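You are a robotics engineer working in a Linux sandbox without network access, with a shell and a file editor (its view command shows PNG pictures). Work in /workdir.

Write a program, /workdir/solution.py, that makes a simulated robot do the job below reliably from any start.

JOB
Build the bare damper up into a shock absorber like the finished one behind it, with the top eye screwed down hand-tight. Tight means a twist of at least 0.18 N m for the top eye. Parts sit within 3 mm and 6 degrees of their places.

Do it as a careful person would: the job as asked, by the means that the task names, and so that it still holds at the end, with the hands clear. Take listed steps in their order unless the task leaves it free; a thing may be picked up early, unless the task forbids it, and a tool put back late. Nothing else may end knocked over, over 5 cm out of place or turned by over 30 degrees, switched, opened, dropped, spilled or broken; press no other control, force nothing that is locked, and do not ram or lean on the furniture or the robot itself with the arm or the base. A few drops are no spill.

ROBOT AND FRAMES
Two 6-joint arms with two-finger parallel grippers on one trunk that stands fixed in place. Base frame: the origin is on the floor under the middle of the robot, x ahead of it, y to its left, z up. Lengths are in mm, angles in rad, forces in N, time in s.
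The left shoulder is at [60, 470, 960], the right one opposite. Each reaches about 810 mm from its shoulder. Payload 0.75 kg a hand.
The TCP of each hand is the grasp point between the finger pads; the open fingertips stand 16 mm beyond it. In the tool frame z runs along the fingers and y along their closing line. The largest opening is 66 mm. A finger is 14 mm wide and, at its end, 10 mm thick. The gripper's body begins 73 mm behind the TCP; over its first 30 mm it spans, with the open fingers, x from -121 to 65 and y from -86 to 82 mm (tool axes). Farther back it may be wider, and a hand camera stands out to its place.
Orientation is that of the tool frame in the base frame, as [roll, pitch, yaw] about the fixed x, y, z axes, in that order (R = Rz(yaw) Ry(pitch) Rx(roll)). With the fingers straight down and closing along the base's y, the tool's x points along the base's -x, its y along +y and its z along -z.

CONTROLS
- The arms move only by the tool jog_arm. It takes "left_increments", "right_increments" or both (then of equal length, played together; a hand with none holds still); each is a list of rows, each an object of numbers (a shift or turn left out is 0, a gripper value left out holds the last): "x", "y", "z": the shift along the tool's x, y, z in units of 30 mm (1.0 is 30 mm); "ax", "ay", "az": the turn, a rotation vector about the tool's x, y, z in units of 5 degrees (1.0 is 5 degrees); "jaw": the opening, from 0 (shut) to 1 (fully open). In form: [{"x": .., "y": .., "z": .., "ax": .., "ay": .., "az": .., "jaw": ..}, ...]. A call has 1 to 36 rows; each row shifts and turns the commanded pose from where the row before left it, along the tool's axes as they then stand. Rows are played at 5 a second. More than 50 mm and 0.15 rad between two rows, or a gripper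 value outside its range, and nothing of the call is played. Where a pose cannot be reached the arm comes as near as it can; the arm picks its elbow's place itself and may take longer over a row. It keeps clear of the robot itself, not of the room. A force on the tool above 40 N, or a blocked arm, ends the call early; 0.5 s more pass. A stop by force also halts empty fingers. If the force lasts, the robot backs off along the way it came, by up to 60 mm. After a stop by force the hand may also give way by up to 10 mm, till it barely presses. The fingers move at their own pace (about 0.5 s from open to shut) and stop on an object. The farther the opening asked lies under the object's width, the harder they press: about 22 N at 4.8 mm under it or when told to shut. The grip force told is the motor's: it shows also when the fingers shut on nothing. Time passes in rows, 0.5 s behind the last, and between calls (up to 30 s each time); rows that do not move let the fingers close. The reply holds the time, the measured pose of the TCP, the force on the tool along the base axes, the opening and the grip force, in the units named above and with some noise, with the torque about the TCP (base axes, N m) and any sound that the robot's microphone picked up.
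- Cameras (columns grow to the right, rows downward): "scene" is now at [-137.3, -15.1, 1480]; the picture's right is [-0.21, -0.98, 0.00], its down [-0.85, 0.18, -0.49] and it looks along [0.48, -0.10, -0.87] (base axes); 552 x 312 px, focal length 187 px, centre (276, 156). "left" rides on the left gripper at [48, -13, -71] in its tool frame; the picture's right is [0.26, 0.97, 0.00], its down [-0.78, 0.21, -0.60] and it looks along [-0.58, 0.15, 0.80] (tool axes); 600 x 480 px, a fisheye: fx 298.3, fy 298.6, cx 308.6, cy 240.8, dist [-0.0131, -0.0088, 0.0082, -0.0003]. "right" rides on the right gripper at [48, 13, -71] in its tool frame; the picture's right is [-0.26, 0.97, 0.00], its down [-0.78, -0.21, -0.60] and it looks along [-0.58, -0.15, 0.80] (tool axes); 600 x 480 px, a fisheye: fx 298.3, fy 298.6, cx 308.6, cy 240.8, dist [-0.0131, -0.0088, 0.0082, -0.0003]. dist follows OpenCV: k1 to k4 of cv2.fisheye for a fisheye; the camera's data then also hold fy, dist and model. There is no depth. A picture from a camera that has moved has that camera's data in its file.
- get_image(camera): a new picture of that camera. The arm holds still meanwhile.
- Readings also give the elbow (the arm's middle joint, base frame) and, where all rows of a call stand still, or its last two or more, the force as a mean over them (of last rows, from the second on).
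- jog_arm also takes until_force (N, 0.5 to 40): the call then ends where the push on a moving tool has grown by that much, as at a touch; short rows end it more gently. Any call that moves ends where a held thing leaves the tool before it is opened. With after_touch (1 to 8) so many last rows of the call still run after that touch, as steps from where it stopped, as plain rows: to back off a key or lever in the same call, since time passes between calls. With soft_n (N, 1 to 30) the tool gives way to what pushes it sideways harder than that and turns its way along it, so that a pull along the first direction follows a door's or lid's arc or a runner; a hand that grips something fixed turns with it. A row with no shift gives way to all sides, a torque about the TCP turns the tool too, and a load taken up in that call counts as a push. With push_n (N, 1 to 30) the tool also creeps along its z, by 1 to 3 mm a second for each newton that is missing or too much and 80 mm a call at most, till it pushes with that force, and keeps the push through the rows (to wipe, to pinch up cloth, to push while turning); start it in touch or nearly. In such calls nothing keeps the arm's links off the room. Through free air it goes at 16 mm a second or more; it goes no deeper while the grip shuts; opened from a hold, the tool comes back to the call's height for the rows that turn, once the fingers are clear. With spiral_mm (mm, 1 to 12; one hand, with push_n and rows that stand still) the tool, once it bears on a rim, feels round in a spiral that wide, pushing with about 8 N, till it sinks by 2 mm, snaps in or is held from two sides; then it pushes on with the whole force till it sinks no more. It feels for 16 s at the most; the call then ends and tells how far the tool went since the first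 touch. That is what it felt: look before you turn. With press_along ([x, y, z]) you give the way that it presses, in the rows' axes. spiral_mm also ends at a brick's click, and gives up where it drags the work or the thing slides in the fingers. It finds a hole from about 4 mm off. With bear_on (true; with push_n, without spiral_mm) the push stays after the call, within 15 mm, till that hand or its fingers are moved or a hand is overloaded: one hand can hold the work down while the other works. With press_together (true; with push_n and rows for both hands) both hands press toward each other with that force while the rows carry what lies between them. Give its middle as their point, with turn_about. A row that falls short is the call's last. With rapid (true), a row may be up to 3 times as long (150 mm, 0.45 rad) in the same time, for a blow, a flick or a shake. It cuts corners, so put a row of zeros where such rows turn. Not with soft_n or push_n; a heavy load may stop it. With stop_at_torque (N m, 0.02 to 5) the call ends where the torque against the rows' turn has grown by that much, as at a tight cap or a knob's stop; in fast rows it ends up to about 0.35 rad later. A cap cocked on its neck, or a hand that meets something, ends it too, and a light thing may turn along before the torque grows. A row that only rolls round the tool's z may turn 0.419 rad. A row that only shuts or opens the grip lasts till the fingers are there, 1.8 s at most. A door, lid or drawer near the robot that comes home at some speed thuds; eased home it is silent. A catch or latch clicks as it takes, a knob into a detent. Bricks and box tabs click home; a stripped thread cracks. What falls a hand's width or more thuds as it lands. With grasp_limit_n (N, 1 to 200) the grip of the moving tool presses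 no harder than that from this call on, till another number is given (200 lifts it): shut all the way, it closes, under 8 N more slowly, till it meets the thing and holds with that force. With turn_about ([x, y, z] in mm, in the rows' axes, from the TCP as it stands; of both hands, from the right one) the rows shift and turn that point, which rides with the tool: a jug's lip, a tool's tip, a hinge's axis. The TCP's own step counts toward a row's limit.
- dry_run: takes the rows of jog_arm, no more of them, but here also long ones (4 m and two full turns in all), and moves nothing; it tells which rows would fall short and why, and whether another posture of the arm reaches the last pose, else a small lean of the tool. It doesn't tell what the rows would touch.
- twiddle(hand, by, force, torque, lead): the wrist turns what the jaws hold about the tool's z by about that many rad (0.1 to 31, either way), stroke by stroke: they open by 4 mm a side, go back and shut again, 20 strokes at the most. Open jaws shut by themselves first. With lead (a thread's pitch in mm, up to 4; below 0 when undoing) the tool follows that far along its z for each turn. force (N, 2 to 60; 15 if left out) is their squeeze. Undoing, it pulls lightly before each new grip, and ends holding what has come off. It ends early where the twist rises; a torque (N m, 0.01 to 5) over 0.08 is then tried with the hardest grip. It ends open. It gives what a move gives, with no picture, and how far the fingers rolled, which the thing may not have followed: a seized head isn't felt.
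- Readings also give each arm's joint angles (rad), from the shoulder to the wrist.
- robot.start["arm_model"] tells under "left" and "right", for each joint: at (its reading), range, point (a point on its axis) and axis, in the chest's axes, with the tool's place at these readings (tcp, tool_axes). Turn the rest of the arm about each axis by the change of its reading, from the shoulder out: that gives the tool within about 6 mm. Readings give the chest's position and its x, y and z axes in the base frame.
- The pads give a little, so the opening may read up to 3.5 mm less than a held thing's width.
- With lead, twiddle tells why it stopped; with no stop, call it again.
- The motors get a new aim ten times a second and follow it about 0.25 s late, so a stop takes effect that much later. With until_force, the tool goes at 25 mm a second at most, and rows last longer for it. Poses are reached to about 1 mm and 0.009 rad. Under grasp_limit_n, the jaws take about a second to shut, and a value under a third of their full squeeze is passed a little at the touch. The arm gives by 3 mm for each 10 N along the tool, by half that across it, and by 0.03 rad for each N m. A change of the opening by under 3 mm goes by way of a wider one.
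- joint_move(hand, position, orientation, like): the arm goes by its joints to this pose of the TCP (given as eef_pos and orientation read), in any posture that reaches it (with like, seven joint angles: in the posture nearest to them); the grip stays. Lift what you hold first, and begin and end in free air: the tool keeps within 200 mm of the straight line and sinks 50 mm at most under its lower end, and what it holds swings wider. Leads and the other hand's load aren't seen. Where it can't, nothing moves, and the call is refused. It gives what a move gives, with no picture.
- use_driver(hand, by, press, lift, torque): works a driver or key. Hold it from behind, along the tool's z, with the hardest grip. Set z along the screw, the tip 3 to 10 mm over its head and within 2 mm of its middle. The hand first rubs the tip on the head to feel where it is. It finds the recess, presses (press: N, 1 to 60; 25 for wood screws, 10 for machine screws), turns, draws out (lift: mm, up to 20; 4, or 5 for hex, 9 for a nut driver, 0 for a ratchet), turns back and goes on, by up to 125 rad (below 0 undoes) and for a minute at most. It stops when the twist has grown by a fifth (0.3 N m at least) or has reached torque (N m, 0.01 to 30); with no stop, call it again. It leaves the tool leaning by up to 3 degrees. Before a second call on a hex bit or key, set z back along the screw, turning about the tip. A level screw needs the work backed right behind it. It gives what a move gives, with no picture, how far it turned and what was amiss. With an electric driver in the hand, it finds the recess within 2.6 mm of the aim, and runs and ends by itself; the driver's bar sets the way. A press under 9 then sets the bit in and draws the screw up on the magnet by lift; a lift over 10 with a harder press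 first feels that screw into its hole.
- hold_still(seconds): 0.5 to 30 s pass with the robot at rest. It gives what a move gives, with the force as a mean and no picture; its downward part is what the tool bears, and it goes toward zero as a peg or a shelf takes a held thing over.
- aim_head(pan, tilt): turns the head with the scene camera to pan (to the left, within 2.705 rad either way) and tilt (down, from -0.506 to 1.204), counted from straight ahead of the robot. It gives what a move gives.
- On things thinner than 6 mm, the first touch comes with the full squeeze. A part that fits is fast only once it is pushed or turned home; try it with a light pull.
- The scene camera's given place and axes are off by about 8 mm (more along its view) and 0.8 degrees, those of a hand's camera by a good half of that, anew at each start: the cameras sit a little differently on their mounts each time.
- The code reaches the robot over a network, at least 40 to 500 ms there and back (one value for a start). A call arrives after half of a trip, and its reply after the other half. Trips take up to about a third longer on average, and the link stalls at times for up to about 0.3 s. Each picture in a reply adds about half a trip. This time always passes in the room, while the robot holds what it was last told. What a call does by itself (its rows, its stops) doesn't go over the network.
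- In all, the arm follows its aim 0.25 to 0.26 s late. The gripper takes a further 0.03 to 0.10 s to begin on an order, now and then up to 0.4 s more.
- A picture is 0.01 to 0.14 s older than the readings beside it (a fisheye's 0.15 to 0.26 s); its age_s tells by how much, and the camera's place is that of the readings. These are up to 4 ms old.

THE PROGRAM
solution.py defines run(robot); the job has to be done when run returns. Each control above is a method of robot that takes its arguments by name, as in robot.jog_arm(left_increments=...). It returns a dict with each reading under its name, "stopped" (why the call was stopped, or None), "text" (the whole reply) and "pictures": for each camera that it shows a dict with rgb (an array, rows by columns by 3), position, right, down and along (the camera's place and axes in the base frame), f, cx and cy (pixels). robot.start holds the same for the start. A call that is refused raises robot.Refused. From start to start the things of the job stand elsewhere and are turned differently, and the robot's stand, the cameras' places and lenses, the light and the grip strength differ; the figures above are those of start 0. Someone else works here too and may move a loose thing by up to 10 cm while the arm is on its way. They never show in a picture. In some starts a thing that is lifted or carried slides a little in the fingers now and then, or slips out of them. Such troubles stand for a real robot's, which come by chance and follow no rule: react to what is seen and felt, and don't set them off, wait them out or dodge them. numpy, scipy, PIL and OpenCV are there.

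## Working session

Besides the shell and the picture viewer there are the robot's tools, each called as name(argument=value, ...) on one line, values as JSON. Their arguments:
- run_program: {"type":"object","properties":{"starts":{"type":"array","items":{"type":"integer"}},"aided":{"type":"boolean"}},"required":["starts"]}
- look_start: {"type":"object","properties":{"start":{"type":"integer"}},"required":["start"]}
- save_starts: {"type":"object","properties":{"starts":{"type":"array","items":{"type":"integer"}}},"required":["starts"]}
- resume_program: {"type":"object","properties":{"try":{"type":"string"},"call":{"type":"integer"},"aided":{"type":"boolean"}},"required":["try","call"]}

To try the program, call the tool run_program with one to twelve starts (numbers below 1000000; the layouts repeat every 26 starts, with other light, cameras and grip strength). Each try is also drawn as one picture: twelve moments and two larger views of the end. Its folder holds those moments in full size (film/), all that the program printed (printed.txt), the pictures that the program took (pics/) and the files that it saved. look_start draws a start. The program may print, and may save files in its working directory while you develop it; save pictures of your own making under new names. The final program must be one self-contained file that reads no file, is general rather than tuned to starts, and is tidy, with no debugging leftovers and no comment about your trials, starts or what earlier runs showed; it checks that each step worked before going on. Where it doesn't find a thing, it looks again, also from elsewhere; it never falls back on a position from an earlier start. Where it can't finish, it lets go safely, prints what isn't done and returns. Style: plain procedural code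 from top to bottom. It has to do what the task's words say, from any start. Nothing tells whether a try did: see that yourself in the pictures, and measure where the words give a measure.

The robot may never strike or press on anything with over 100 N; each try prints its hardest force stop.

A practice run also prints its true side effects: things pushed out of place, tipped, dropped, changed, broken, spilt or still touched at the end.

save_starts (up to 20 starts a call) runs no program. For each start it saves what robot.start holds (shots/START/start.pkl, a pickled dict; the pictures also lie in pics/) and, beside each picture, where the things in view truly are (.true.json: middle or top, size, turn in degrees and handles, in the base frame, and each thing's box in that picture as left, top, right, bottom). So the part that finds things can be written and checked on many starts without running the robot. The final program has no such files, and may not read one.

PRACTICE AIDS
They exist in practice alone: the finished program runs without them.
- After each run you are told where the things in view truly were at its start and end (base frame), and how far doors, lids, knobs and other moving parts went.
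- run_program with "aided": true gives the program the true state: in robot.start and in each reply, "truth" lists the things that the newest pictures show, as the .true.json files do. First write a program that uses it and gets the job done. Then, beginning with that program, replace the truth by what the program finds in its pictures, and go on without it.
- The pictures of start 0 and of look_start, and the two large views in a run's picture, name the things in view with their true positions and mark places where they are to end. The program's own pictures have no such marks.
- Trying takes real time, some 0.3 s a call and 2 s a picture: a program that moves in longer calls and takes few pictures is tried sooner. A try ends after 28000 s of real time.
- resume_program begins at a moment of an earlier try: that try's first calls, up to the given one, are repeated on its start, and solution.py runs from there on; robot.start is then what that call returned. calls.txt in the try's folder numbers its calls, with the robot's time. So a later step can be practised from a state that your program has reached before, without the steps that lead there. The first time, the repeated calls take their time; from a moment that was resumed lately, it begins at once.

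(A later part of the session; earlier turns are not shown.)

```bash
cd /workdir && sed -n 1,560p solution.py
```

```text
"""Build the bare damper up into a shock absorber: collar, bump stop, spring, cap and top eye.

Lengths are in mm and angles in rad. Poses are 4 x 4 matrices. The damper is fixed to the table, so it
serves as the landmark against which the joint errors of both arms are measured from their pictures.
"""
from types import SimpleNamespace

import cv2
import numpy as np
from scipy.spatial.transform import Rotation

X, Y, Z = np.eye(3)
TABLE = 730.0
DECK_EDGE, DECK_TOP = 172, 834  # the robot's own deck
SIDE = {"right": 1, "left": -1}

now = SimpleNamespace()  # what the program knows at the moment; run() fills it


class Unfinished(Exception):
    """A step did not work; the text tells what is amiss."""


class Lost(Unfinished):
    """The held part is no longer between the fingers."""

    def __init__(self, name, hand):
        super().__init__(f"the {name} has left the fingers")
        self.hand = hand


# ---------------------------------------------------------------- poses

def turn(vector):
    return cv2.Rodrigues(np.array(vector, float))[0]


def pose(place=(0, 0, 0), axes=np.eye(3)):
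    result = np.eye(4)
    result[:3, :3], result[:3, 3] = axes, place
    return result


def inverse(frame):
    return pose(-frame[:3, :3].T @ frame[:3, 3], frame[:3, :3].T)


def carry(frame, points):
    return points @ frame[:3, :3].T + frame[:3, 3]


def nudge(twist):
    """The pose made of a shift and a rotation vector."""
    return pose(twist[:3], turn(twist[3:]))


def twist_of(frame):
    return np.r_[frame[:3, 3], Rotation.from_matrix(frame[:3, :3]).as_rotvec()]


def raised(frame, height):
    return pose(height * Z) @ frame


def leaning(tilt, heading):
    """Tool axes with the fingers down, their tips swung out by tilt toward heading."""
    return turn(heading * Z) @ turn((np.pi - tilt) * Y)


def bearing(vector):
    return np.arctan2(vector[1], vector[0])


def wrapped(angle):
    return (angle + np.pi) % (2 * np.pi) - np.pi


def unit(vectors):
    return vectors / np.maximum(np.linalg.norm(vectors, axis=-1, keepdims=True), 1e-9)


# ---------------------------------------------------------------- the arms

UPPER_ARM, ELBOW_SET, FOREARM, WRIST_TO_TCP = 300.0, 60.0, 300.0, 200.0
LINKS = np.array([0 * Z, UPPER_ARM * Z + ELBOW_SET * X, FOREARM * Z, 0 * Z, 0 * Z, WRIST_TO_TCP * Z])
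JOINT_AXES = (Z, Y, Y, Z, Y, Z)
JOINT_LOW = np.array([-2.9, -1.7, 0.3, -2.0, 0.25, -3.0])
JOINT_HIGH = np.array([2.9, 1.19, 2.9, 2.0, 2.15, 3.0])
# How far an arm may be off: six joint zeros, the shoulder's shift and lean, the tool's shift and lean.
ARM_DOUBT = np.array([0.05] * 6 + [30, 30, 6, 0.008, 0.008] + [1, 1, 1, 0.005, 0.005])


def shoulder(hand):
    return np.array([60.0, -470.0 * SIDE[hand], 960.0])


def read_joints(hand):
    side = SIDE[hand]
    return np.array(now.reading[hand + "_joint angles"])[[0, 1, 3, 4, 5, 6]] * [side, 1, 1, side, 1, side]


def chain(joints):
    """The poses of all links of a faultless arm, from its shoulder."""
    frames = [np.eye(4)]
    for angle, axis, link in zip(joints, JOINT_AXES, LINKS):
        axes = turn(angle * axis)
        frames.append(frames[-1] @ pose(axes @ link, axes))
    return frames


def arm_ends(hand, errors):
    return (pose(shoulder(hand) + errors[6:9], turn([*errors[9:11], 0])),
            pose(errors[11:14], turn([*errors[14:16], 0])))


def tool_pose(hand, joints=None, errors=None):
    """Where the tool truly is at these joint readings (by default the present ones)."""
    joints = read_joints(hand) if joints is None else joints
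    errors = now.errors[hand] if errors is None else errors
    foot, tip = arm_ends(hand, errors)
    return foot @ chain(joints + errors[:6])[-1] @ tip


def joints_for(hand, tool):
    """The joint readings that truly bring the tool to this pose, or as near as the stretched arm comes."""
    foot, tip = arm_ends(hand, now.errors[hand])
    flange = inverse(foot) @ tool @ inverse(tip)
    wrist = flange[:3, 3] - WRIST_TO_TCP * flange[:3, 2]
    upper, crook = np.hypot(UPPER_ARM, ELBOW_SET), np.arctan2(ELBOW_SET, UPPER_ARM)
    bend = np.arccos(np.clip((wrist @ wrist - upper ** 2 - FOREARM ** 2) / (2 * upper * FOREARM), -1, 1))
    slope = np.arctan2(np.hypot(*wrist[:2]), wrist[2])
    slope -= np.arctan2(FOREARM * np.sin(bend), upper + FOREARM * np.cos(bend))
    rest = (turn(bearing(wrist) * Z) @ turn((slope + bend) * Y)).T @ flange[:3, :3]
    joints = [bearing(wrist), slope - crook, bend + crook, bearing(rest[:, 2]),
              np.arccos(np.clip(rest[2, 2], -1, 1)), np.arctan2(rest[2, 1], -rest[2, 0])]
    return wrapped(joints - now.errors[hand][:6])


def slack(hand, tool):
    """By how much (rad) the joint nearest to its limit stays inside it at this pose."""
    joints = joints_for(hand, tool)
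    bend = joints[2] + now.errors[hand][2] - JOINT_LOW[2]
    return min(bend, (joints - JOINT_LOW).min(), (JOINT_HIGH - joints).min())


# ---------------------------------------------------------------- shapes
# A shape is a list of (kind, pose, data): solids that hide things, and edges that show in a picture.

def curve(points, kind="edge"):
    return [(kind, np.eye(4), (points, unit(np.gradient(points, axis=0))))]


def line(start, end):
    count = max(3, int(np.linalg.norm(np.subtract(end, start)) / 2.5))
    return curve(np.linspace(start, end, 2 * count + 1)[1::2])


def ring(radius, height):
    angles = np.linspace(0, 2 * np.pi, int(2.5 * radius) + 4, endpoint=False)
    return np.column_stack([radius * np.cos(angles), radius * np.sin(angles), height + 0 * angles])


def rim(radius, height):
    return curve(ring(radius, height))


def post(radius, bottom, top, kind="post"):
    return [(kind, pose((bottom + top) / 2 * Z), (radius, (top - bottom) / 2))]


def disc(radius, bottom, top):
    return post(radius, bottom, top) + rim(radius, bottom) + rim(radius, top)


def block(half_x, half_y, bottom, top):
    return [("block", pose((bottom + top) / 2 * Z), np.array([half_x, half_y, (top - bottom) / 2]))]


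def polygon(corners, height):
    return [edge for k in range(len(corners)) for edge in line([*corners[k - 1], height], [*corners[k], height])]


def placed(frame, shape):
    return [(kind, frame @ own, data) for kind, own, data in shape]


def coil():
    turns = np.linspace(0, COIL_TURNS[-1], 260)
    angles = 2 * np.pi * turns
    heights = np.interp(turns, COIL_TURNS, COIL_HEIGHTS)
    return curve(np.column_stack([COIL_RADIUS * np.cos(angles), COIL_RADIUS * np.sin(angles), heights]), "wire")


COIL_RADIUS, WIRE_RADIUS = 21.4, 2.8
COIL_TURNS, COIL_HEIGHTS = (0, 0.8, 6.7, 7.5), (3, 7.9, 108.3, 113.2)
ROD_TIP = 192.0
PLATE = [(-35, -42), (35, -42), (35, 42), (-35, 42)]
DAMPER = (block(35, 42, 0, 6.5) + polygon(PLATE, 0) + polygon(PLATE, 6.5) + block(16, 12, 7, 33)
          + [edge for x in (-23, 23) for y in (-30, 30) for edge in placed(pose((x, y, 0)), rim(7, 9))]
          + disc(22, 41, 44) + disc(15, 44, 113) + post(12, 113, 116, "core") + disc(5, 116, ROD_TIP))
EYE_RING = pose(32.5 * Z, turn(np.pi / 2 * X))
NUT = [(10.4 * np.cos(k * np.pi / 3), 10.4 * np.sin(k * np.pi / 3)) for k in range(6)]
SHAPES = {
    "collar": disc(25.4, 0, 7.5) + disc(18.2, 7.5, 18) + rim(15.5, 18) + rim(15.5, 0),
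    "bump stop": disc(13, 0, 21.3) + rim(5.1, 21.3),
    "spring": coil(),
    "cap": (post(15.2, 0, 6.4, "core") + rim(6.5, 0) + rim(15.2, 0) + rim(17.7, 6.4)
            + disc(25.5, 6.4, 18) + rim(5.3, 18)),
    "top eye": (placed(EYE_RING, disc(15.2, -10, 10) + rim(11.6, -10.7) + rim(11.6, 10.7)) + post(9, 0, 16, "core")
                + polygon(NUT, 0) + [edge for corner in NUT for edge in line([*corner, 0], [*corner, 15.5])]),
}
# Colour probes: (cue, weight, radius, height) of rings about a thing's upright axis.
PROBES = {
    "damper": [("red", 1, 30, 8), ("red", -1, 66, 0), ("wood", 0.4, 66, 0), ("dark", 0.35, 8, 60),
               ("dark", 0.35, 8, 100), ("red", -0.5, 8, 100), ("red", -0.5, 18, 140)],
    "finished": [("red", 0.6, 36, 8), ("red", 0.5, 18, 80), ("red", 0.5, 18, 140), ("dark", 0.6, 14, 175),
                 ("red", -0.6, 66, 0), ("dark", -0.4, 40, 175)],
    "collar": [("grey", 0.5, 21, 8), ("wood", -0.5, 21, 8), ("wood", 0.7, 35, 8), ("dark", -0.5, 21, 8),
               ("grey", -0.3, 35, 8), ("red", -1, 21, 8)],
    "bump stop": [("yellow", 0.5, 9, 8), ("yellow", 0.5, 9, 18), ("yellow", -0.7, 24, 8)],
    "spring": [("red", 0.5, 18, 18), ("red", 0.5, 18, 60), ("red", 0.5, 18, 100), ("red", -0.5, 42, 60),
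               ("dark", -0.5, 8, 60)],
    "cap": [("grey", 0.5, 11, 18), ("grey", 0.5, 21, 18), ("dark", 0.2, 16, 18), ("grey", -0.5, 35, 18),
            ("wood", 0.3, 37, 18), ("red", -1, 35, 18)],
    "top eye": [("wood", -0.3, 5, 18), ("wood", -0.4, 8, 36), ("grey", 0.4, 8, 36), ("wood", 0.7, 27, 36),
                ("yellow", -1, 5, 18), ("red", -1, 5, 18)],
}
LYING_PROBES = {
    "spring": [("red", 0.9, 12, 25), ("red", 0.6, 30, 25), ("red", 1.5, 52, 25), ("red", -1.5, 70, 25)],
    "top eye": [("dark", 0.3, 8, 21), ("grey", 0.4, 13, 21), ("wood", 0.5, 29, 21), ("yellow", -1, 8, 21),
                ("red", -1, 8, 21)],
}


def hidden(shape, points, eye):
    """Which points lie behind one of the shape's solids, seen from eye."""
    result = np.zeros(len(points), bool)
    for kind, frame, data in shape:
        if kind in ("edge", "wire"):
            continue
        start = (points - frame[:3, 3]) @ frame[:3, :3]
        way = (eye - points) @ frame[:3, :3] + 1e-9
        half = (data if kind == "block" else np.array([1e6, 1e6, data[1]])) - 0.15
        low, high = (-half - start) / way, (half - start) / way
        enter, leave = np.minimum(low, high).max(1), np.maximum(low, high).min(1)
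        if kind != "block":
            square = (way[:, :2] ** 2).sum(1)
            middle = -(start[:, :2] * way[:, :2]).sum(1) / square
            depth = middle ** 2 - ((start[:, :2] ** 2).sum(1) - (data[0] - 0.15) ** 2) / square
            chord = np.sqrt(np.maximum(depth, 0))
            enter, leave = np.maximum(enter, middle - chord), np.minimum(leave, middle + chord)
        result |= np.maximum(enter, 0) < np.minimum(leave, 1)
    return result


def outline(shape, eye):
    """Points on the shape's edges and silhouettes seen from eye, their directions, and which are on red wire."""
    edges = []
    for kind, frame, data in shape:
        local = carry(inverse(frame), eye)
        if kind == "edge":
            edges.append((frame, *data, False))
        elif kind == "wire":
            for along in (data[1], -data[1]):
                across = WIRE_RADIUS * unit(np.cross(along, local - data[0]))
                cosines = unit(data[0] + 1.6 * across - local) @ unit(data[0] - local).T
                bare = ((1 - cosines ** 2) * ((data[0] - local) ** 2).sum(1)).min(1) > WIRE_RADIUS ** 2
                edges.append((frame, (data[0] + across)[bare], along[bare], True))
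        elif kind == "post" and np.hypot(*local[:2]) > 1.05 * data[0]:
            for side in (-1, 1):
                foot = turn((bearing(local) + side * np.arccos(data[0] / np.hypot(*local[:2]))) * Z) @ X * data[0]
                edges.append((frame, *line(foot - data[1] * Z, foot + data[1] * Z)[0][2], False))
    return (np.vstack([carry(frame, points) for frame, points, _, _ in edges]),
            np.vstack([along @ frame[:3, :3].T for frame, _, along, _ in edges]),
            np.concatenate([np.full(len(points), red) for _, points, _, red in edges]))


# ---------------------------------------------------------------- pictures

def project(view, points):
    """The pixels of points given in the camera's axes."""
    across = np.hypot(points[..., 0], points[..., 1]) + 1e-9
    if "dist" in view:
        angle = np.arctan2(across, points[..., 2])
        scale = angle * np.polyval([*view["dist"][::-1], 1], np.minimum(angle, 1.4) ** 2) / across
    else:
        scale = 1 / np.maximum(points[..., 2], 1e-3)
    focal = [view["f"], view.get("fy", view["f"])]
    return points[..., :2] * scale[..., None] * focal + [view["cx"], view["cy"]]


def sample(image, pixels):
    flat = np.clip(pixels, -9, 9999).astype(np.float32).reshape(len(pixels), -1, 2)
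    values = cv2.remap(image, flat[..., 0], flat[..., 1], cv2.INTER_LINEAR)
    return values.reshape(pixels.shape[:-1] + image.shape[2:])


def ramp(values, low, high):
    return np.clip((values - low) / (high - low), 0, 1)


def cues(view):
    """Maps of how red, yellow, dark, grey or wooden each pixel is, judged against the table around it."""
    if "cues" not in view:
        logs = np.log(cv2.GaussianBlur(view["rgb"].astype(np.float32), (0, 0), 0.6) + 10)
        tones = np.dstack([logs[..., 0] - logs[..., 1], logs[..., 1] - logs[..., 2], logs.mean(2)])
        warm, green, light = tones.transpose(2, 0, 1)
        table = (view["free"] > 0) & (warm + green > 0.3) & (np.abs(warm - green + 0.1) < 0.17) & (light > 4.2)
        tones -= np.median(tones[table if table.sum() > 500 else view["free"] > 0], axis=0)
        table = view["free"] * (np.abs(tones) < [0.1, 0.12, 0.7]).all(2)
        sums = cv2.GaussianBlur((np.dstack([tones, np.ones_like(table)]) * table[..., None])[::4, ::4], (0, 0), 6)
        sums = cv2.resize(sums, table.shape[::-1])
        warm, green, light = (tones - sums[..., :3] / (sums[..., 3:] + 0.02)).transpose(2, 0, 1)
        maps = {"red": ramp(warm - green, 0.15, 0.4) * ramp(warm, -0.02, 0.1),
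                "yellow": ramp(green - warm, 0.2, 0.45) * ramp(light, -0.9, -0.6),
                "dark": ramp(-light, 0.35, 0.8) * ramp(warm, 0.35, 0.1),
                "grey": ramp(-warm - green, 0.12, 0.32),
                "wood": ramp(np.hypot(warm, green), 0.2, 0.07) * ramp(np.abs(light), 0.5, 0.2)}
        view["cues"] = {name: (values * view["free"]).astype(np.float32) for name, values in maps.items()}
    return view["cues"]


def search(views, probes, centre, span, count):
    """The places on the table within span of centre where the probes fit best, as (pose, score)."""
    step, border = 3, 24
    ticks = step * np.arange(-span // step - border, span // step + border + 1)
    grid = np.stack(np.meshgrid(centre[0] + ticks, centre[1] + ticks, [TABLE], indexing="ij"), -1)[:, :, 0]
    pixels = {height: [project(view, carry(inverse(view["pose"]), grid + height * Z)) for view in views]
              for height in {probe[3] for probe in probes}}
    offsets = step * np.hypot(*np.mgrid[-border:border + 1, -border:border + 1])
    scores = 0
    for cue, weight, radius, height in probes:
        band = ramp(np.abs(offsets - radius), step, 0)
        hits = sum(sample(cues(view)[cue], at) for view, at in zip(views, pixels[height]))
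        seen = sum(sample(view["free"], at) for view, at in zip(views, pixels[height]))
        hits, seen = (cv2.filter2D(layer, -1, band / band.sum()) for layer in (hits, seen))
        scores = scores + weight * hits / np.maximum(seen, 0.6)
    scores[(np.linalg.norm(grid[..., :2] - centre[:2], axis=2) > span) | (grid[..., 0] < DECK_EDGE + 15)] = -9
    found = []
    while len(found) < count and scores.max() > -9:
        best = grid[np.unravel_index(scores.argmax(), scores.shape)]
        found.append((pose(best), scores.max()))
        scores[np.linalg.norm(grid - best, axis=2) < 30] = -9
    return found


def edges_across(view, pixels, normals, red, reach):
    """Where along each normal the picture has edges, and how clear they are. On red wire only red ones count."""
    steps = np.arange(-reach - 1.5, reach + 1.51, 0.5)
    spots = pixels[:, None] + steps[:, None] * normals[:, None]
    along = (normals[:, ::-1] * [1, -1])[:, None]
    colours = sum(sample(view["soft"], spots + side * along) for side in (-1, 0, 1)) / 3
    changes = colours[:, 2:] - colours[:, :-2]
    slopes = np.where(red[:, None], np.maximum(changes @ [-0.7, 0.7, 0], 0), np.linalg.norm(changes, axis=2))
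    before, here, after = slopes[:, :-2], slopes[:, 1:-1], slopes[:, 2:]
    peak = (here >= before) & (here > after)
    offsets = steps[2:-2] + 0.25 * (before - after) / np.minimum(before - 2 * here + after, -1e-6)
    return np.where(peak, offsets, 0), np.where(peak, here ** 2 / (here ** 2 + 64), 0) ** 2


def edge_terms(view, shape, frame, spread, width):
    """For the visible edge points of a shape: their pixel shift per unknown, and the edges near them."""
    to_camera = inverse(view["pose"]) @ frame
    eye = inverse(to_camera)[:3, 3]
    points, along, red = outline(shape, eye)
    pixels = project(view, carry(to_camera, points))
    along = project(view, carry(to_camera, points + 0.1 * along)) - pixels
    length = np.linalg.norm(along, axis=1)
    keep = (length > 0.3 * np.median(length)) & (sample(view["free"], pixels) > 0.98)
    keep &= ~hidden(shape, points, eye) & ~hidden(view["screens"], carry(frame, points), view["pose"][:3, 3])
    if keep.sum() < 12:
        return None
    points, pixels, normals = points[keep], pixels[keep], unit(along[keep, ::-1] * [-1, 1])
    shifts = [((project(view, carry(to_camera @ nudge(1e-3 * twist), points)) - pixels) * normals).sum(1)
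              for twist in spread.T]
    return (1e3 * np.array(shifts).T, *edges_across(view, pixels, normals, red[keep], np.ceil(2.5 * width)))


def fit(views, shape, frame, spread, widths=(6, 4, 2.5, 1.5, 1, 0.8)):
    """Move a shape from frame till its edges lie on those in the views.

    The columns of spread are the twists by which it may be off. Gives its pose, the share of its edge
    points that found an edge, and the information that the edges hold on the columns.
    """
    unknowns = np.zeros(spread.shape[1])
    for width in widths:
        terms = [edge_terms(view, shape, frame @ nudge(spread @ unknowns), spread, width) for view in views]
        if not any(terms):
            return frame, 0.0, None
        shifts, offsets, clarity = (np.vstack(column) for column in zip(*filter(None, terms)))
        change = np.zeros_like(unknowns)
        for _ in range(6):
            pull = clarity * np.exp(-0.5 * ((offsets - (shifts @ change)[:, None]) / width) ** 2)
            matched = pull.sum(1) / (pull.sum(1) + 0.15)
            weighted = shifts.T * matched / max(width, 1.5) ** 2
            wanted = (pull * offsets).sum(1) / (pull.sum(1) + 1e-9)
            change = np.linalg.solve(weighted @ shifts + np.eye(len(change)), weighted @ wanted - unknowns)
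        unknowns = unknowns + change
    return frame @ nudge(spread @ unknowns), matched.sum() / max(len(matched), 40), weighted @ shifts


def best_fit(views, shape, frames, spread, widths=(6, 4, 2.5, 1.5, 1, 0.8)):
    """Fit from several first guesses and finish the most promising ones."""
    rough = sorted((fit(views, shape, frame, spread, widths[:-2]) for frame in frames), key=lambda found: -found[1])
    return max((fit(views, shape, found[0], spread, widths[-3:]) for found in rough[:3]), key=lambda found: found[1])


# ---------------------------------------------------------------- the hand cameras

# Corners of a finger in the tool frame, y counted outward from its inner face.
FINGER_CORNERS = np.array([[8.3, 0.39, 15.53], [-1.45, -0.03, 14.15], [-25.25, 6.64, -51.25], [17.9, 24.51, -35.48]])
FINGER_HULLS = (np.vstack([FINGER_CORNERS, [[-25, 24, -51], [21, 5, -40]]]),
                np.array([[22, 3, -38], [28, 3, -48], [28, 26, -48], [21, 26, -36], [-26, 5, -55], [-26, 26, -55],
                          [26, 3, -68], [26, 28, -68], [-23, 5, -74], [-23, 28, -74]]))


def drawn_mount(hand):
    """The camera's pose on the tool as the robot tells it."""
    along = unit(np.array([-0.5768, -0.1528 * SIDE[hand], 0.8025]))
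    right = unit(np.cross(along, Z))
    return pose((48, 13 * SIDE[hand], -71), np.column_stack([right, np.cross(along, right), along]))


def on_fingers(points, opening):
    return [(points + opening / 2 * Y) * [1, side, 1] for side in (-1, 1)]


def clear_of_fingers(view, mount, opening):
    """1 where the picture shows the room, 0 on the fingers and outside the lens."""
    free = np.zeros(view["rgb"].shape[:2], np.uint8)
    cv2.circle(free, (int(view["cx"]), int(view["cy"])), 305, 1, -1)
    for hull in FINGER_HULLS:
        for corners in on_fingers(hull, opening):
            points = np.linspace(corners[:, None], corners[None], 7).reshape(-1, 3)
            pixels = project(view, carry(inverse(mount), points))
            cv2.fillConvexPoly(free, cv2.convexHull(pixels.astype(np.int32)), 0)
    return cv2.erode(free, np.ones((7, 7)), borderValue=0).astype(np.float32)


def take_picture(camera):
    view = dict(now.robot.get_image(camera=camera)["pictures"][camera], screens=[])
    view["soft"] = cv2.GaussianBlur(16 * np.sqrt(view["rgb"].astype(np.float32) + 8), (0, 0), 0.6)
    view["free"] = np.ones(view["rgb"].shape[:2], np.float32)
    view["pose"] = pose(view["position"], np.column_stack([view["right"], view["down"], view["along"]]))
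    return view


def measure_mount(hand, view):
    """Find from the edges of the open fingers how the camera sits on the tool."""
    edges = []
    for tip, heel, back, knuckle in on_fingers(FINGER_CORNERS, 66):
        for start, end, first, last in ((tip, heel, .15, .85), (heel, back, .03, .9), (tip, knuckle, .05, .75)):
            edges += line(start + first * (end - start), start + last * (end - start))
    view = dict(view, pose=drawn_mount(hand))
    about_camera = pose(view["pose"][:3, 3])
    shifts = ((0, 0, 0), (4, 0, -4), (-4, 0, 4), (0, 5, 0), (0, -5, 0), (4, 0, 4), (-4, 0, -4))
    guesses = [about_camera @ pose(shift) for shift in shifts]
    found, score, _ = best_fit([view], placed(inverse(about_camera), edges), guesses,
                               np.diag([4, 4, 4, 0.004, 0.004, 0.004]), (10, 6, 4, 2.5, 1.5, 1, 0.8))
    if score > now.mount_score[hand]:
        now.mount[hand], now.mount_score[hand] = about_camera @ inverse(found) @ view["pose"], score


def look(hand):
    """A picture from the hand's camera, with the camera's true pose as far as it is known."""
    view = take_picture(hand)
    if now.mount_score[hand] < 0.8 and opening(hand) > 64:
        measure_mount(hand, view)
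    view.update(hand=hand, joints=read_joints(hand), free=clear_of_fingers(view, now.mount[hand], opening(hand)))
    view["pose"] = tool_pose(hand) @ now.mount[hand]
    return view


# ---------------------------------------------------------------- measuring the arms against the damper

def misfit(hand, sighting, errors):
    """The twist between the damper and where a sighting puts it, if the arm has these errors."""
    seen = tool_pose(hand, sighting["joints"], errors) @ sighting["damper"]
    return twist_of(inverse(now.damper) @ seen)


def misfit_slopes(hand, sighting):
    errors = now.errors[hand]
    here = misfit(hand, sighting, errors)
    return np.array([misfit(hand, sighting, errors + 1e-4 * step) - here for step in np.diag(ARM_DOUBT)]).T / 1e-4


def play_in(slopes):
    """The covariance that play and reading steps of the joints add to a single sighting."""
    joints = slopes[:, :6] * 0.0012 / ARM_DOUBT[:6]
    return joints @ joints.T + np.diag([0.3, 0.3, 0.3, 0.0015, 0.0015, 0.0015]) ** 2


def calibrate(hand):
    """Solve for the arm's errors from all its sightings; the newest counts most."""
    for _ in range(3):
        information, pull = np.eye(len(ARM_DOUBT)), -now.errors[hand] / ARM_DOUBT
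        for sighting in now.sightings[hand]:
            slopes = misfit_slopes(hand, sighting)
            age = 1 if sighting is now.sightings[hand][-1] else 3
            weighted = slopes.T @ np.linalg.inv(sighting["doubt"] + age * play_in(slopes))
            information += weighted @ slopes
            pull -= weighted @ misfit(hand, sighting, now.errors[hand])
        now.errors[hand] = now.errors[hand] + ARM_DOUBT * np.linalg.solve(information, pull)
    now.doubt[hand] = np.linalg.inv(information)


def first_guesses(view, headings):
    """Poses of the damper to start from while the arm may be degrees off."""
    eye = view["pose"][:3, 3]
    spot = search([view], PROBES["damper"], now.damper[:3, 3], 120, 1)[0][0][:3, 3]
    swing = turn(np.cross(unit(now.damper[:3, 3] - eye), unit(spot - eye)))
    middle = pose(eye + unit(spot - eye) * np.linalg.norm(now.damper[:3, 3] - eye), swing @ now.damper[:3, :3])
    return [middle @ pose(axes=turn(heading * Z)) for heading in headings]


def sight_damper(view):
    """Fit the damper in a hand's picture and let that improve the arm's calibration. True if it was seen."""
    hand = view["hand"]
    sighting = {"joints": view["joints"], "damper": inverse(tool_pose(hand, view["joints"])) @ now.damper}
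    slopes = misfit_slopes(hand, sighting)
    spread = np.linalg.cholesky(slopes @ now.doubt[hand] @ slopes.T + 9 * play_in(slopes))
    shape = DAMPER + [piece for name, frame in now.fitted.items() for piece in placed(frame, SHAPES[name])]
    first_of_all = not any(now.sightings.values())
    if now.sightings[hand]:
        guesses = [now.damper]
    else:
        guesses = first_guesses(view, np.arange(-1.4, 1.6, 0.26) if first_of_all else (-0.12, 0, 0.12))
    if len(now.sightings[hand]) < 3:
        found, score, information = best_fit([view], shape, guesses, spread, (10, 8, 6, 4, 3, 2, 1.5, 1, 0.8))
    else:
        found, score, information = fit([view], shape, now.damper, spread, (4, 2.5, 1.5, 1, 0.8))
    if score < (0.55 if len(now.sightings[hand]) < 3 else 0.4):
        return False
    if first_of_all:
        now.damper = pose(now.damper[:3, 3], turn(bearing(found[:, 0]) * Z))
    sighting["damper"] = now.mount[hand] @ inverse(view["pose"]) @ found
    sighting["doubt"] = spread @ np.linalg.inv(information + 0.05 * np.eye(6)) @ spread.T
    now.sightings[hand].append(sighting)
    calibrate(hand)
    view["pose"] = now.damper @ inverse(found) @ view["pose"]
    return True


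# ---------------------------------------------------------------- the parts and where they are

FINGER_END = (3, 0, 9)  # the middle of the pads' ends, in the tool frame
# For each part in the order of fitting: its radius and height; the height of its foot over the table once it is
# fitted (seat) and where it meets a narrow fit on its way down (gate); and for its grip the height of the
# fingertips over its foot, the point of the tool that lies on its axis, and the widths that may then be read.
PARTS = {
    "collar": SimpleNamespace(radius=25.5, height=18, seat=44, gate=116, tips=-1, pad=FINGER_END, widths=(31, 53)),
    "bump stop": SimpleNamespace(radius=13, height=22, seat=116, gate=192, tips=5, pad=FINGER_END, widths=(20, 28)),
    "spring": SimpleNamespace(radius=24.5, height=115, seat=52, gate=137, tips=80, pad=FINGER_END, widths=(42, 51)),
    "cap": SimpleNamespace(radius=25.5, height=18, seat=161, gate=192, tips=5, pad=FINGER_END, widths=(46, 53)),
    "top eye": SimpleNamespace(radius=18, height=48, seat=185, gate=193, tips=18, pad=(0, 0, 3), widths=(16, 33)),
}
HEADINGS = {"spring": np.arange(8) * np.pi / 4, "top eye": np.arange(6) * np.pi / 6}
ON_TABLE = np.diag([3, 3, 1, 0.004, 0.004, 0.25])
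DISCS = ("collar", "cap")
```

```bash
cd /workdir && sed -n 561,1080p solution.py
```

```text
# A loose part's pose is now.loose[name] @ now.rest[name]: an upright pose, and how it stands or lies on that.
STANDING = np.eye(4)


def tipped(angle, waist, height, roll=0):
    """The rest of a part tipped by angle, foot toward x, with the point at waist on its axis at this height."""
    return pose(height * Z, turn(-angle * Y)) @ pose(-waist * Z, turn(roll * Z))


UPSIDE_DOWN = tipped(np.pi, 9, 9)
CLOCK = np.arange(12) * np.pi / 6
# The rests that a part may have after a fall. With each: the headings in which it then looks different, and a
# credit for a rest that shows more edges than the standing part, as these are harder to match by chance.
FALLEN = {
    "collar": [(UPSIDE_DOWN, (0,), -0.26)],
    "bump stop": [(tipped(np.pi / 2, 11, 13), CLOCK[:6] - np.pi / 2, 0)],
    "spring": [(tipped(np.pi / 2, 58, 24.5, roll), (CLOCK - np.pi) / 2, 0) for roll in CLOCK[::3]],
    "cap": [(UPSIDE_DOWN, (0,), 0.26), (tipped(np.pi / 2, 12, 25.5), CLOCK, 0)],
    "top eye": [(tipped(np.pi / 2, 32.5, 11, -np.pi / 2), CLOCK, 0)],
}


def lies(rest):
    return rest[2, 2] < 0.5


def ends(name):
    """Points round the foot and the top of a part."""
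    return np.vstack([ring(PARTS[name].radius, height) for height in (0, PARTS[name].height)])


def pillars(without=None):
    """Everything on the table as upright cylinders: rows of x, y, radius and the height of the top."""
    things = [(now.damper, *size) for size in ((50, 10), (22, 44), (15, 116), (5, ROD_TIP))]
    things += [(now.damper, PARTS[name].radius, PARTS[name].seat + PARTS[name].height) for name in now.fitted]
    for name, frame in now.loose.items():
        if name != without:
            points = carry(now.rest[name], ends(name))
            things.append((frame, np.hypot(points[:, 0], points[:, 1]).max(), points[:, 2].max()))
    for frame in now.finished:
        things += [(frame, 30, 235), (frame, 55, 10)]
        things += [(frame @ pose((-58, y, 0)), 16, 32) for y in range(-40, 41, 20)]
    return np.array([(*frame[:2, 3], radius, frame[2, 3] + top) for frame, radius, top in things])


def room_at(place, without=None):
    """How far the nearest thing's side is from this place on the table."""
    things = pillars(without)
    return (np.linalg.norm(things[:, :2] - place[:2], axis=1) - things[:, 2]).min()


def screens(without=None):
    """The solids that may hide a part from a camera."""
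    return [solid for x, y, radius, top in pillars(without) if top > TABLE + 40
            for solid in placed(pose((x, y, 0)), post(radius, TABLE, top, "core"))]


def in_sight(view, frame, name):
    """The share of the part's outline that the view would show if it were at frame."""
    points = carry(frame, ends(name))
    free = sample(view["free"], project(view, carry(inverse(view["pose"]), points)))
    return (free * ~hidden(screens(name), points, view["pose"][:3, 3])).mean()


def fit_part(name, views, frame, rest, headings=(0,)):
    """Fit a part near frame in the views that show it best. Gives the corrected frame and how well it fits."""
    def merit(view):
        return in_sight(view, frame @ rest, name) / np.linalg.norm(view["pose"][:3, 3] - frame[:3, 3])

    views = [dict(view, screens=screens(name)) for view in sorted(views, key=merit)[-2:]]
    distance = np.linalg.norm(views[-1]["pose"][:3, 3] - frame[:3, 3])
    widths = (8, 5, 3, 2, 1.5, 1, 0.8) if distance < 220 else (3, 2, 1.5, 1, 0.8)
    guesses = [frame @ pose(axes=turn(heading * Z)) for heading in headings]
    found, score, _ = best_fit(views, placed(rest, SHAPES[name]), guesses, ON_TABLE, widths)
    return pose(found[:3, 3], turn(bearing(found[:, 0]) * Z)), score - 0.04 * max(abs(found[2, 3] - TABLE) - 2.5, 0)


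def candidates(name, views, centre, span, may_lie):
    """Where the part's colours show: (frame, how well they fit, its rest there, the headings to try)."""
    found = [(*hit, STANDING, HEADINGS.get(name, (0,))) for hit in search(views, PROBES[name], centre, span, 6)]
    if may_lie:
        for frame, colour in search(views, LYING_PROBES.get(name, PROBES[name]), centre, span, 2):
            found += [(frame, colour + credit, rest, headings) for rest, headings, credit in FALLEN[name]]
    return sorted(found, key=lambda candidate: -candidate[1])


def best_match(name, views, centre, span, may_lie=True, least=0.9):
    """The likeliest find of a part within span of centre, or None: (frame, rest, the parts it was mistaken for)."""
    best = None
    for frame, colour, rest, headings in candidates(name, views, centre, span, may_lie):
        rivals = [other for other, at in now.loose.items()
                  if other != name and np.linalg.norm(at[:2, 3] - frame[:2, 3]) < 25]
        if colour > 0.3 and colour / 2 + 0.85 > least and (rivals or room_at(frame[:3, 3], name) > 0):
            found, score = fit_part(name, views, frame, rest, headings)
            if score > 0.45 and colour / 2 + score > least:
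                if all(score > fit_part(other, views, now.loose[other], now.rest[other])[1] for other in rivals):
                    best, least = (pose([*found[:2, 3], TABLE], found[:3, :3]), rest, rivals), colour / 2 + score
    return best


def forget(name):
    now.last_seen[name] = now.loose.pop(name)[:3, 3]


def locate(name, views, centre, span, **options):
    """Find a part within span of centre and note its pose. True if the views show it."""
    match = best_match(name, views, centre, span, **options)
    if match:
        now.loose[name], now.rest[name], mistaken = match
        for other in mistaken:
            forget(other)
    return bool(match)


# ---------------------------------------------------------------- keeping the hand clear

def box_points(xs, ys, zs):
    ticks = [np.linspace(low, high, int(abs(high - low) / 13) + 2) for low, high in (xs, ys, zs)]
    return np.stack(np.meshgrid(*ticks), -1).reshape(-1, 3)


FINGER_BULK = np.vstack([box_points((-4, 10), (0, 9), (3, 16)), box_points((-10, 17), (0, 18), (-20, -10)),
                         box_points((-22, 30), (3, 27), (-71, -35))])
HAND_BULK = np.vstack([box_points((-14, 22), (-77, 77), (-84, -71)), box_points((-28, 28), (-77, 77), (-96, -85)),
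                       box_points((-37, -24), (-15, 15), (-90, -82)), box_points((-106, -24), (-24, 24), (-135, -91)),
                       box_points((-117, -107), (-24, 24), (-120, -104)),
                       box_points((-37, 22), (-37, 37), (-220, -103))])
CAMERA_BULK = np.vstack([box_points((28, 45), (6, 20), (-88, -78)), box_points((46, 66), (0, 25), (-90, -66))])
FOREARM_RADIUS = 25


def forearm(hand, joints):
    """Points on the line from the elbow to the wrist."""
    foot, links = arm_ends(hand, now.errors[hand])[0], chain(joints + now.errors[hand][:6])
    return carry(foot, np.linspace(links[2][:3, 3], links[3][:3, 3], 15))


def bulk(hand, gap):
    return np.vstack([*on_fingers(FINGER_BULK, gap), HAND_BULK, CAMERA_BULK * [1, SIDE[hand], 1]])


def clearance(points, things):
    """The least distance of these points from the cylinders and from the robot's deck."""
    aside = np.linalg.norm(points[:, None, :2] - things[:, :2], axis=2) - things[:, 2]
    above = points[:, 2:] - things[:, 3]
    return min(np.maximum(aside, above).min(), np.maximum(points[:, 0] - DECK_EDGE, points[:, 2] - DECK_TOP).min())


def within_reach(hand, tool):
    """The pose, drawn in toward the shoulder as far as the arm needs."""
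    inward = unit((shoulder(hand) - tool[:3, 3]) * [1, 1, 0])
    for distance in range(0, 400, 5):
        joints = joints_for(hand, pose(distance * inward) @ tool)
        if joints[1] < JOINT_HIGH[1] and min(joints[2], joints[2] + now.errors[hand][2]) > JOINT_LOW[2]:
            break
    return pose(distance * inward) @ tool


def leaned(hand, tool, pivot):
    """The pose, leaned outward about pivot by up to 4 degrees where the arm would be all but straight."""
    axis = np.cross(unit((pivot - shoulder(hand)) * [1, 1, 0]), Z)
    for lean in np.linspace(0, 0.07, 15):
        result = pose(pivot, turn(lean * axis)) @ pose(-pivot) @ tool
        if joints_for(hand, result)[2] + min(now.errors[hand][2], 0) > 0.45:
            break
    return result


# ---------------------------------------------------------------- moving

# How far the command must be ahead of each joint to turn it backward or forward, against friction and weight.
LEADS = np.array([[-0.0055, -0.036, -0.016, -0.003, -0.003, -0.005], [0.0055, -0.01, -0.001, 0.003, 0.003, 0.005]])
SAG = LEADS.mean(0)


def opening(hand):
    return now.reading[hand + "_gripper_width"]


def holds(hand, name):
    low, high = PARTS[name].widths
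    return low < opening(hand) < high


def held_frame(hand):
    return tool_pose(hand) @ now.held.pose


def row(twist=np.zeros(6)):
    values = np.r_[twist[:3] / 30, np.degrees(twist[3:]) / 5]
    return dict(zip(("x", "y", "z", "ax", "ay", "az"), map(float, values)))


def jog(hand, rows, **options):
    """Play rows. True if they all ran; if not, the robot's command starts anew from where the arm is."""
    for first in range(0, len(rows), 36):
        now.reading = now.robot.jog_arm(**{hand + "_increments": rows[first:first + 36]}, **options)
        ran = not now.reading["stopped"] and not any("out of reach" in key for key in now.reading)
        if not ran:
            now.command[hand], now.adrift[hand] = read_joints(hand), True
        if now.held and not holds(hand, now.held.name):
            name, now.last_seen[now.held.name], now.held = now.held.name, held_frame(hand)[:3, 3], None
            raise Lost(name, hand)
        if not ran:
            return False
    return True


def anchor(hand):
    """Rows only shift the robot's command, so after a stop or a push it is set outright, in free air."""
    tool = pose(shoulder(hand)) @ chain(now.command[hand])[-1]
    try:
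        now.reading = now.robot.joint_move(hand=hand, position=tool[:3, 3].tolist(),
                                           orientation=Rotation.from_matrix(tool[:3, :3]).as_euler("xyz").tolist(),
                                           like=list(now.reading[hand + "_joint angles"]))
        now.adrift[hand] = False
    except now.robot.Refused as refusal:
        print("The command is left as it stands:", refusal)


def follow(hand, postures, pace, gap=None, **options):
    """Command the arm through these joint postures, by at most pace mm a row; near the end set the fingers to gap."""
    frames = [chain(now.command[hand])[-1]]
    for start, end in zip([now.command[hand], *postures], postures):
        length = np.linalg.norm(chain(end)[-1][:3, 3] - chain(start)[-1][:3, 3])
        swing = np.abs(end - start)[:5].sum() + abs(end[5] - start[5])
        count = int(max(length / pace, swing / 0.14)) + 1
        frames += [chain(joints)[-1] for joints in np.linspace(start, end, count + 1)[1:]]
    rows = [row(twist_of(inverse(start) @ end)) for start, end in zip(frames, frames[1:])] + [row()]
    if gap is not None:
        rows[-4:][0]["jaw"] = min(gap / 66, 1.0)
    now.command[hand] = postures[-1]
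    return jog(hand, rows, **options)


def straight(hand, start, end):
    """Joint postures along the straight way between two poses."""
    swing = twist_of(inverse(start) @ end)[3:]
    count = int(np.linalg.norm(end[:3, 3] - start[:3, 3]) / 20) + 1
    return [joints_for(hand, within_reach(hand, pose(start[:3, 3] + share * (end[:3, 3] - start[:3, 3]),
                                                     start[:3, :3] @ turn(share * swing))))
            for share in np.linspace(0, 1, count + 1)[1:]]


def glide(hand, target, pace=5, free=True, **options):
    """Go straight to a pose nearby.

    The joints stick, so each is commanded ahead by the lead that it needed when it last turned that way freely.
    """
    leads, start = now.leads[hand], read_joints(hand)
    lead, stuck_at, way, postures = now.command[hand] - start, start, np.zeros(6, int), []
    for joints in straight(hand, tool_pose(hand), target):
        moving = np.abs(joints - stuck_at) > 0.0025
        way = np.where(moving, joints > stuck_at, way)
        lead, last_lead = np.where(moving, leads[way, range(6)], lead), lead
        postures += [stuck_at + lead] * bool(np.abs(lead - last_lead).max() > 0.005) + [joints + lead]
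        stuck_at = np.where(moving, joints, stuck_at)
    at_rest = np.r_[joints[0] + leads[:, 0].mean(), postures[-1][1:]]
    ran = follow(hand, postures + [at_rest], pace, **options)
    if ran and free and not now.adrift[hand]:
        usual, telling = LEADS[way, range(6)], (joints - start) * (2 * way - 1) > [0.004] + [0.012] * 5
        needed = np.clip(postures[-1] - read_joints(hand), usual - 0.012, usual + 0.012)
        leads[way, range(6)] += telling * 0.5 * (needed - leads[way, range(6)])
    return ran


def upward(hand, tool, height):
    """Joint postures from a pose straight up. The wrist stays as it is where it cannot keep the tool's lean."""
    postures = [joints_for(hand, within_reach(hand, tool))]
    for joints in straight(hand, tool, raised(tool, height)):
        if not JOINT_LOW[4] < joints[4] < JOINT_HIGH[4] or np.abs(joints - postures[-1])[3:].max() > 0.5:
            joints[3:] = postures[-1][3:]
        postures.append(joints)
    return postures


def route(hand, goal):
    """Joint postures that lead up, across over everything, and down to goal."""
    start, things, points = tool_pose(hand), pillars(), bulk(hand, 66)[::2]
    if now.held:
        points = np.vstack([points, carry(now.held.pose, ends(now.held.name))])
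    best = (-np.inf, None)
    for level in range(int(TABLE) + 145, 1150, 25):
        rise = upward(hand, start, max(level - start[2, 3], 0))[1:]
        fall = upward(hand, goal, max(level - goal[2, 3], 20))[::-1]
        swept = [carry(tool_pose(hand, joints), points) for joints in np.linspace(rise[-1], fall[0], 16)]
        room = min(min(clearance(cloud, things), cloud[:, 2].min() - TABLE) for cloud in swept)
        if room > best[0]:
            best = (room, rise + fall)
        if room > 30:
            break
    return [joints + SAG for joints in best[1]]


def travel(hand, goal, gap=None):
    """Bring the hand to goal from above, with the other hand parked."""
    for other in SIDE:
        if other != hand:
            park(other)
    now.parked[hand] = False
    if not any(follow(hand, route(hand, goal), 25 if now.held else 35, gap) for _ in range(3)):
        raise Unfinished(f"the {hand} arm is blocked on its way")
    if now.adrift[hand]:
        anchor(hand)


def rest_pose(hand):
    """High up in front of the hand's own shoulder."""
    return pose(shoulder(hand) + [270, 40 * SIDE[hand], 140], leaning(0, 0))


def park(hand):
    if not now.parked[hand]:
        now.parked[hand] = any(follow(hand, route(hand, rest_pose(hand)), 40, 66) for _ in range(3))


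def set_fingers(hand, gap):
    jog(hand, [dict(row(), jaw=min(gap / 66, 1.0)), row()])


def viewpoint(hand, target, slant, distance, swing=0.0):
    """A free pose from which the hand's camera sees target, looking down at slant from the vertical."""
    heading = bearing(target - shoulder(hand))
    options = []
    for extra in (0, 0.4, -0.4, 0.8, -0.8, 1.3, -1.3):
        for lift in (0, 40, 80, 140):
            for tilt in (slant - 0.3, slant - 0.5, 0):
                eye = target - distance * leaning(slant, heading + swing + extra)[:, 2] + lift * Z
                axes = leaning(tilt, heading + swing + extra)
                tool = within_reach(hand, pose(eye - axes @ now.mount[hand][:3, 3], axes))
                room = clearance(carry(tool, bulk(hand, 66)), pillars())
                blind = hidden(screens(), target[None], eye).any() and room_at(target) > 0
                trouble = 20 * max(0.05 - slack(hand, tool), 0) + max(35 - room, 0) / 5 + blind
                options.append((trouble + abs(extra) / 2 + lift / 150 + abs(slant - 0.3 - tilt), tool))
                if options[-1][0] < 0.01:
                    return tool
    return min(options, key=lambda option: option[0])[1]


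# ---------------------------------------------------------------- choosing a grip

TILTS = np.radians([0, 12, 22, 32, 40])
ALL_ROUND = np.radians(np.arange(0, 360, 12))
WORK_AREA = 320  # farther from the damper other things may stand, so the hand rather stays high there
IMPOSSIBLE = 1000  # the awkwardness of a pose that is out of reach or not clear of the things


def holding_pose(name, place, tilt, heading):
    """The tool pose that holds a part which stands at place."""
    axes = leaning(tilt, heading)
    pad, lowest = axes @ PARTS[name].pad, axes @ [8, 0, 15.7]
    return pose(place - [pad[0], pad[1], lowest[2]] + PARTS[name].tips * Z, axes)


def grip_gap(name):
    """How wide the fingers open around a part."""
    return min(PARTS[name].widths[1] + 20, 66)


def awkwardness(hand, tool, rise, gap, things):
    """How bad a pose is that the hand comes down to from rise above it."""
    leeway = min(slack(hand, tool), slack(hand, raised(tool, rise)))
    if leeway < -0.05:
        return 2 * IMPOSSIBLE
    points, joints = carry(tool, bulk(hand, gap)), joints_for(hand, tool)
    room = min(clearance(points, things), clearance(forearm(hand, joints), things) - FOREARM_RADIUS,
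               carry(tool, np.vstack([HAND_BULK, CAMERA_BULK]))[:, 2].min() - TABLE)
    strayed = (np.linalg.norm(points[:, :2] - now.damper[:2, 3], axis=1) * (points[:, 2] < TABLE + 105)).max()
    stretch = max(0.95 - joints_for(hand, raised(tool, rise))[2], 0)
    return (IMPOSSIBLE * (leeway < 0 or room < 3) + (max(22 - room, 0) / 7) ** 2 + 6 * max(0.25 - leeway, 0)
            + 4 * stretch + max(strayed - WORK_AREA, 0) / 20 + 0.5 * abs(joints[3]) + 0.15 * abs(joints[5]))


def least_awkward(hand, tools, rise, gap, things):
    return min(((awkwardness(hand, tool, rise, gap, things), tool) for tool in tools), key=lambda pair: pair[0])


def pick_pose(hand, name, frame, tilt):
    """The best way for this hand to take a part at frame with this tilt, as (awkwardness, tool pose)."""
    def best_of(headings):
        tools = [holding_pose(name, frame[:3, 3], tilt, bearing(frame[:, 0]) + heading) for heading in headings]
        return least_awkward(hand, tools, 45, grip_gap(name), pillars(name))

    if name != "top eye":
        return best_of(ALL_ROUND)
    on_flats, on_rounds = best_of((0, np.pi)), best_of((np.pi / 2, -np.pi / 2))
    return on_flats if on_flats[0] < on_rounds[0] + 0.7 else (on_rounds[0] + 0.7, on_rounds[1])


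def hover_pose(hand, name, tilt):
    """The best way for this hand to hold a part over the rod with this tilt, as (awkwardness, tool pose)."""
    place = now.damper[:3, 3] + (ROD_TIP + 20) * Z
    outward = bearing(place - shoulder(hand))
    tools = [holding_pose(name, place, tilt, outward + swing) for swing in (0, 0.4, -0.4, 0.8, -0.8, 1.3, -1.3)]
    drop = ROD_TIP + 20 - max(PARTS[name].seat, ROD_TIP - 90 - PARTS[name].tips)
    cost, tool = least_awkward(hand, [raised(tool, -drop) for tool in tools], drop, grip_gap(name),
                               pillars(name)[4 + len(now.fitted):])
    return cost, raised(tool, drop)


def setting_pose(hand, name, grip, rest, frames):
    """The best way to leave a part, held at grip, with this rest in one of these frames: (awkwardness, tool pose)."""
    things = pillars(name)
    free = [frame for frame in frames if clearance(carry(frame @ rest, ends(name)), things) > 8]
    return least_awkward(hand, [frame @ rest @ inverse(grip) for frame in free or frames], 45, grip_gap(name), things)


def cheapest(plans):
    return min(plans, key=lambda plan: plan.cost)


def fitting_plan(name):
    """The best hand, tilt and tool pose for taking a standing part and putting it on with the same grip."""
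    plans = []
    for hand in SIDE:
        for tilt in TILTS:
            taking, tool = pick_pose(hand, name, now.loose[name], tilt)
            cost = taking + hover_pose(hand, name, tilt)[0] + 2 * tilt + 0.3 * now.parked[hand]
            plans.append(SimpleNamespace(cost=cost, hand=hand, tilt=tilt, tool=tool))
    return cheapest(plans)


def lying_grips(name, leans, skews=(0,)):
    """Tool poses across a lying part, counted from its frame; the tips lean toward its foot, either way round."""
    ways = [leaning(side * lean, skew + (side < 0) * np.pi) for lean in leans for skew in skews for side in (1, -1)]
    height = max(carry(now.rest[name], PARTS[name].height / 2 * Z)[2], 11)
    return [pose(height * Z - axes @ FINGER_END, axes) for axes in ways]


def moving_plans(name, starts, grips, rest, frames):
    """For a part lying at each of starts, the best hand and grip for leaving it with this rest in one of frames."""
    things = pillars(name)
    ways = [(hand, grip, setting_pose(hand, name, inverse(grip) @ now.rest[name], rest, frames)[0])
            for hand in SIDE for grip in grips]
    return [cheapest(SimpleNamespace(cost=awkwardness(hand, start @ grip, 45, grip_gap(name), things) + leaving,
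                                     hand=hand, start=start, tool=start @ grip) for hand, grip, leaving in ways)
            for start in starts]


# ---------------------------------------------------------------- looking over the table

def begin(robot):
    now.robot, now.reading = robot, robot.start
    now.command = {hand: read_joints(hand) + SAG for hand in SIDE}
    now.adrift = {hand: True for hand in SIDE}
    now.leads = {hand: LEADS.copy() for hand in SIDE}
    now.parked = {hand: False for hand in SIDE}
    now.errors = {hand: np.zeros(len(ARM_DOUBT)) for hand in SIDE}
    now.doubt = {hand: np.eye(len(ARM_DOUBT)) for hand in SIDE}
    now.mount = {hand: drawn_mount(hand) for hand in SIDE}
    now.mount_score = {hand: 0.0 for hand in SIDE}
    now.sightings = {hand: [] for hand in SIDE}
    now.damper, now.held, now.finished = None, None, []
    now.loose, now.rest, now.fitted, now.last_seen, now.stood = {}, {}, {}, {}, {}


def find_damper():
    """Find the damper and the finished shock roughly, with the head camera."""
    for hand in SIDE:
        now.parked[hand] = follow(hand, straight(hand, tool_pose(hand), rest_pose(hand)), 40, 66)
        anchor(hand)
    for pan, tilt in ((0, 0.9), (0.3, 1.0), (-0.3, 0.8)):
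        now.reading = now.robot.aim_head(pan=pan, tilt=tilt)
        view = take_picture("scene")
        damper, score = search([view], PROBES["damper"], np.array([420, 0]), 330, 1)[0]
        if score > 1.2:
            now.damper = damper
            now.finished = [search([view], PROBES["finished"], damper[:3, 3], 420, 1)[0][0]]
            return
    raise Unfinished("the damper is not to be seen")


def find_finished(views):
    for frame, score in search(views, PROBES["finished"], now.damper[:3, 3], 420, 4):
        if score > 0.9 and np.linalg.norm(frame[:3, 3] - now.damper[:3, 3]) > 100:
            shape = DAMPER + [piece for name in ("collar", "cap")
                              for piece in placed(pose(PARTS[name].seat * Z), SHAPES[name])]
            guesses = [frame @ pose((x, y, 0), now.damper[:3, :3]) for x in (-10, 10) for y in (-10, 10)]
            found, score, _ = best_fit(views, shape + post(24, 52, 167, "core"), guesses, 2 * ON_TABLE,
                                       (5, 3, 2, 1.5, 1, 0.8))
            now.finished = [pose(found[:3, 3], now.damper[:3, :3])]
            return


def measure_arm(hand):
    """Look at the damper from several sides, which calibrates the arm. Gives the views."""
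    views = []
    for slant, distance, swing in ((0.4, 410, 0), (0.66, 340, 0.7), (0.66, 340, -0.7), (0.7, 270, 0),
                                   (0.3, 440, 0.3), (0.55, 330, -0.3), (0.5, 300, 0.4)):
        travel(hand, viewpoint(hand, now.damper[:3, 3] + 60 * Z, slant, distance, swing), 66)
        view = look(hand)
        if sight_damper(view):
            views.append(view)
        if len(views) == 4:
            return views
    raise Unfinished(f"the {hand} camera does not find the damper")


def survey():
    """Calibrate both arms and find the parts in the same pictures."""
    find_damper()
    views = measure_arm("left") + measure_arm("right")
    find_finished(views)
    for name in ("spring", "bump stop", "cap", "collar", "top eye"):
        locate(name, views, now.damper[:3, 3], 340, may_lie=False)


# ---------------------------------------------------------------- taking a part

def find_again(name):
    """Look for a part around where it was last seen and then all over, from several places and with both hands."""
    middle = now.damper[:3, 3]
    last = np.r_[now.last_seen.get(name, middle)[:2], TABLE]
    views = []
    for place, slant, distance, swing, span in ((last, 0.4, 330, 0, 150), (last, 0.55, 330, 0.9, 220),
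                                                (middle, 0.5, 400, -0.9, 380)):
        for hand in sorted(SIDE, key=lambda hand: np.linalg.norm(place - shoulder(hand))):
            travel(hand, viewpoint(hand, place, slant, distance, swing), 66)
            views.append(look(hand))
            sight_damper(views[-1])
```

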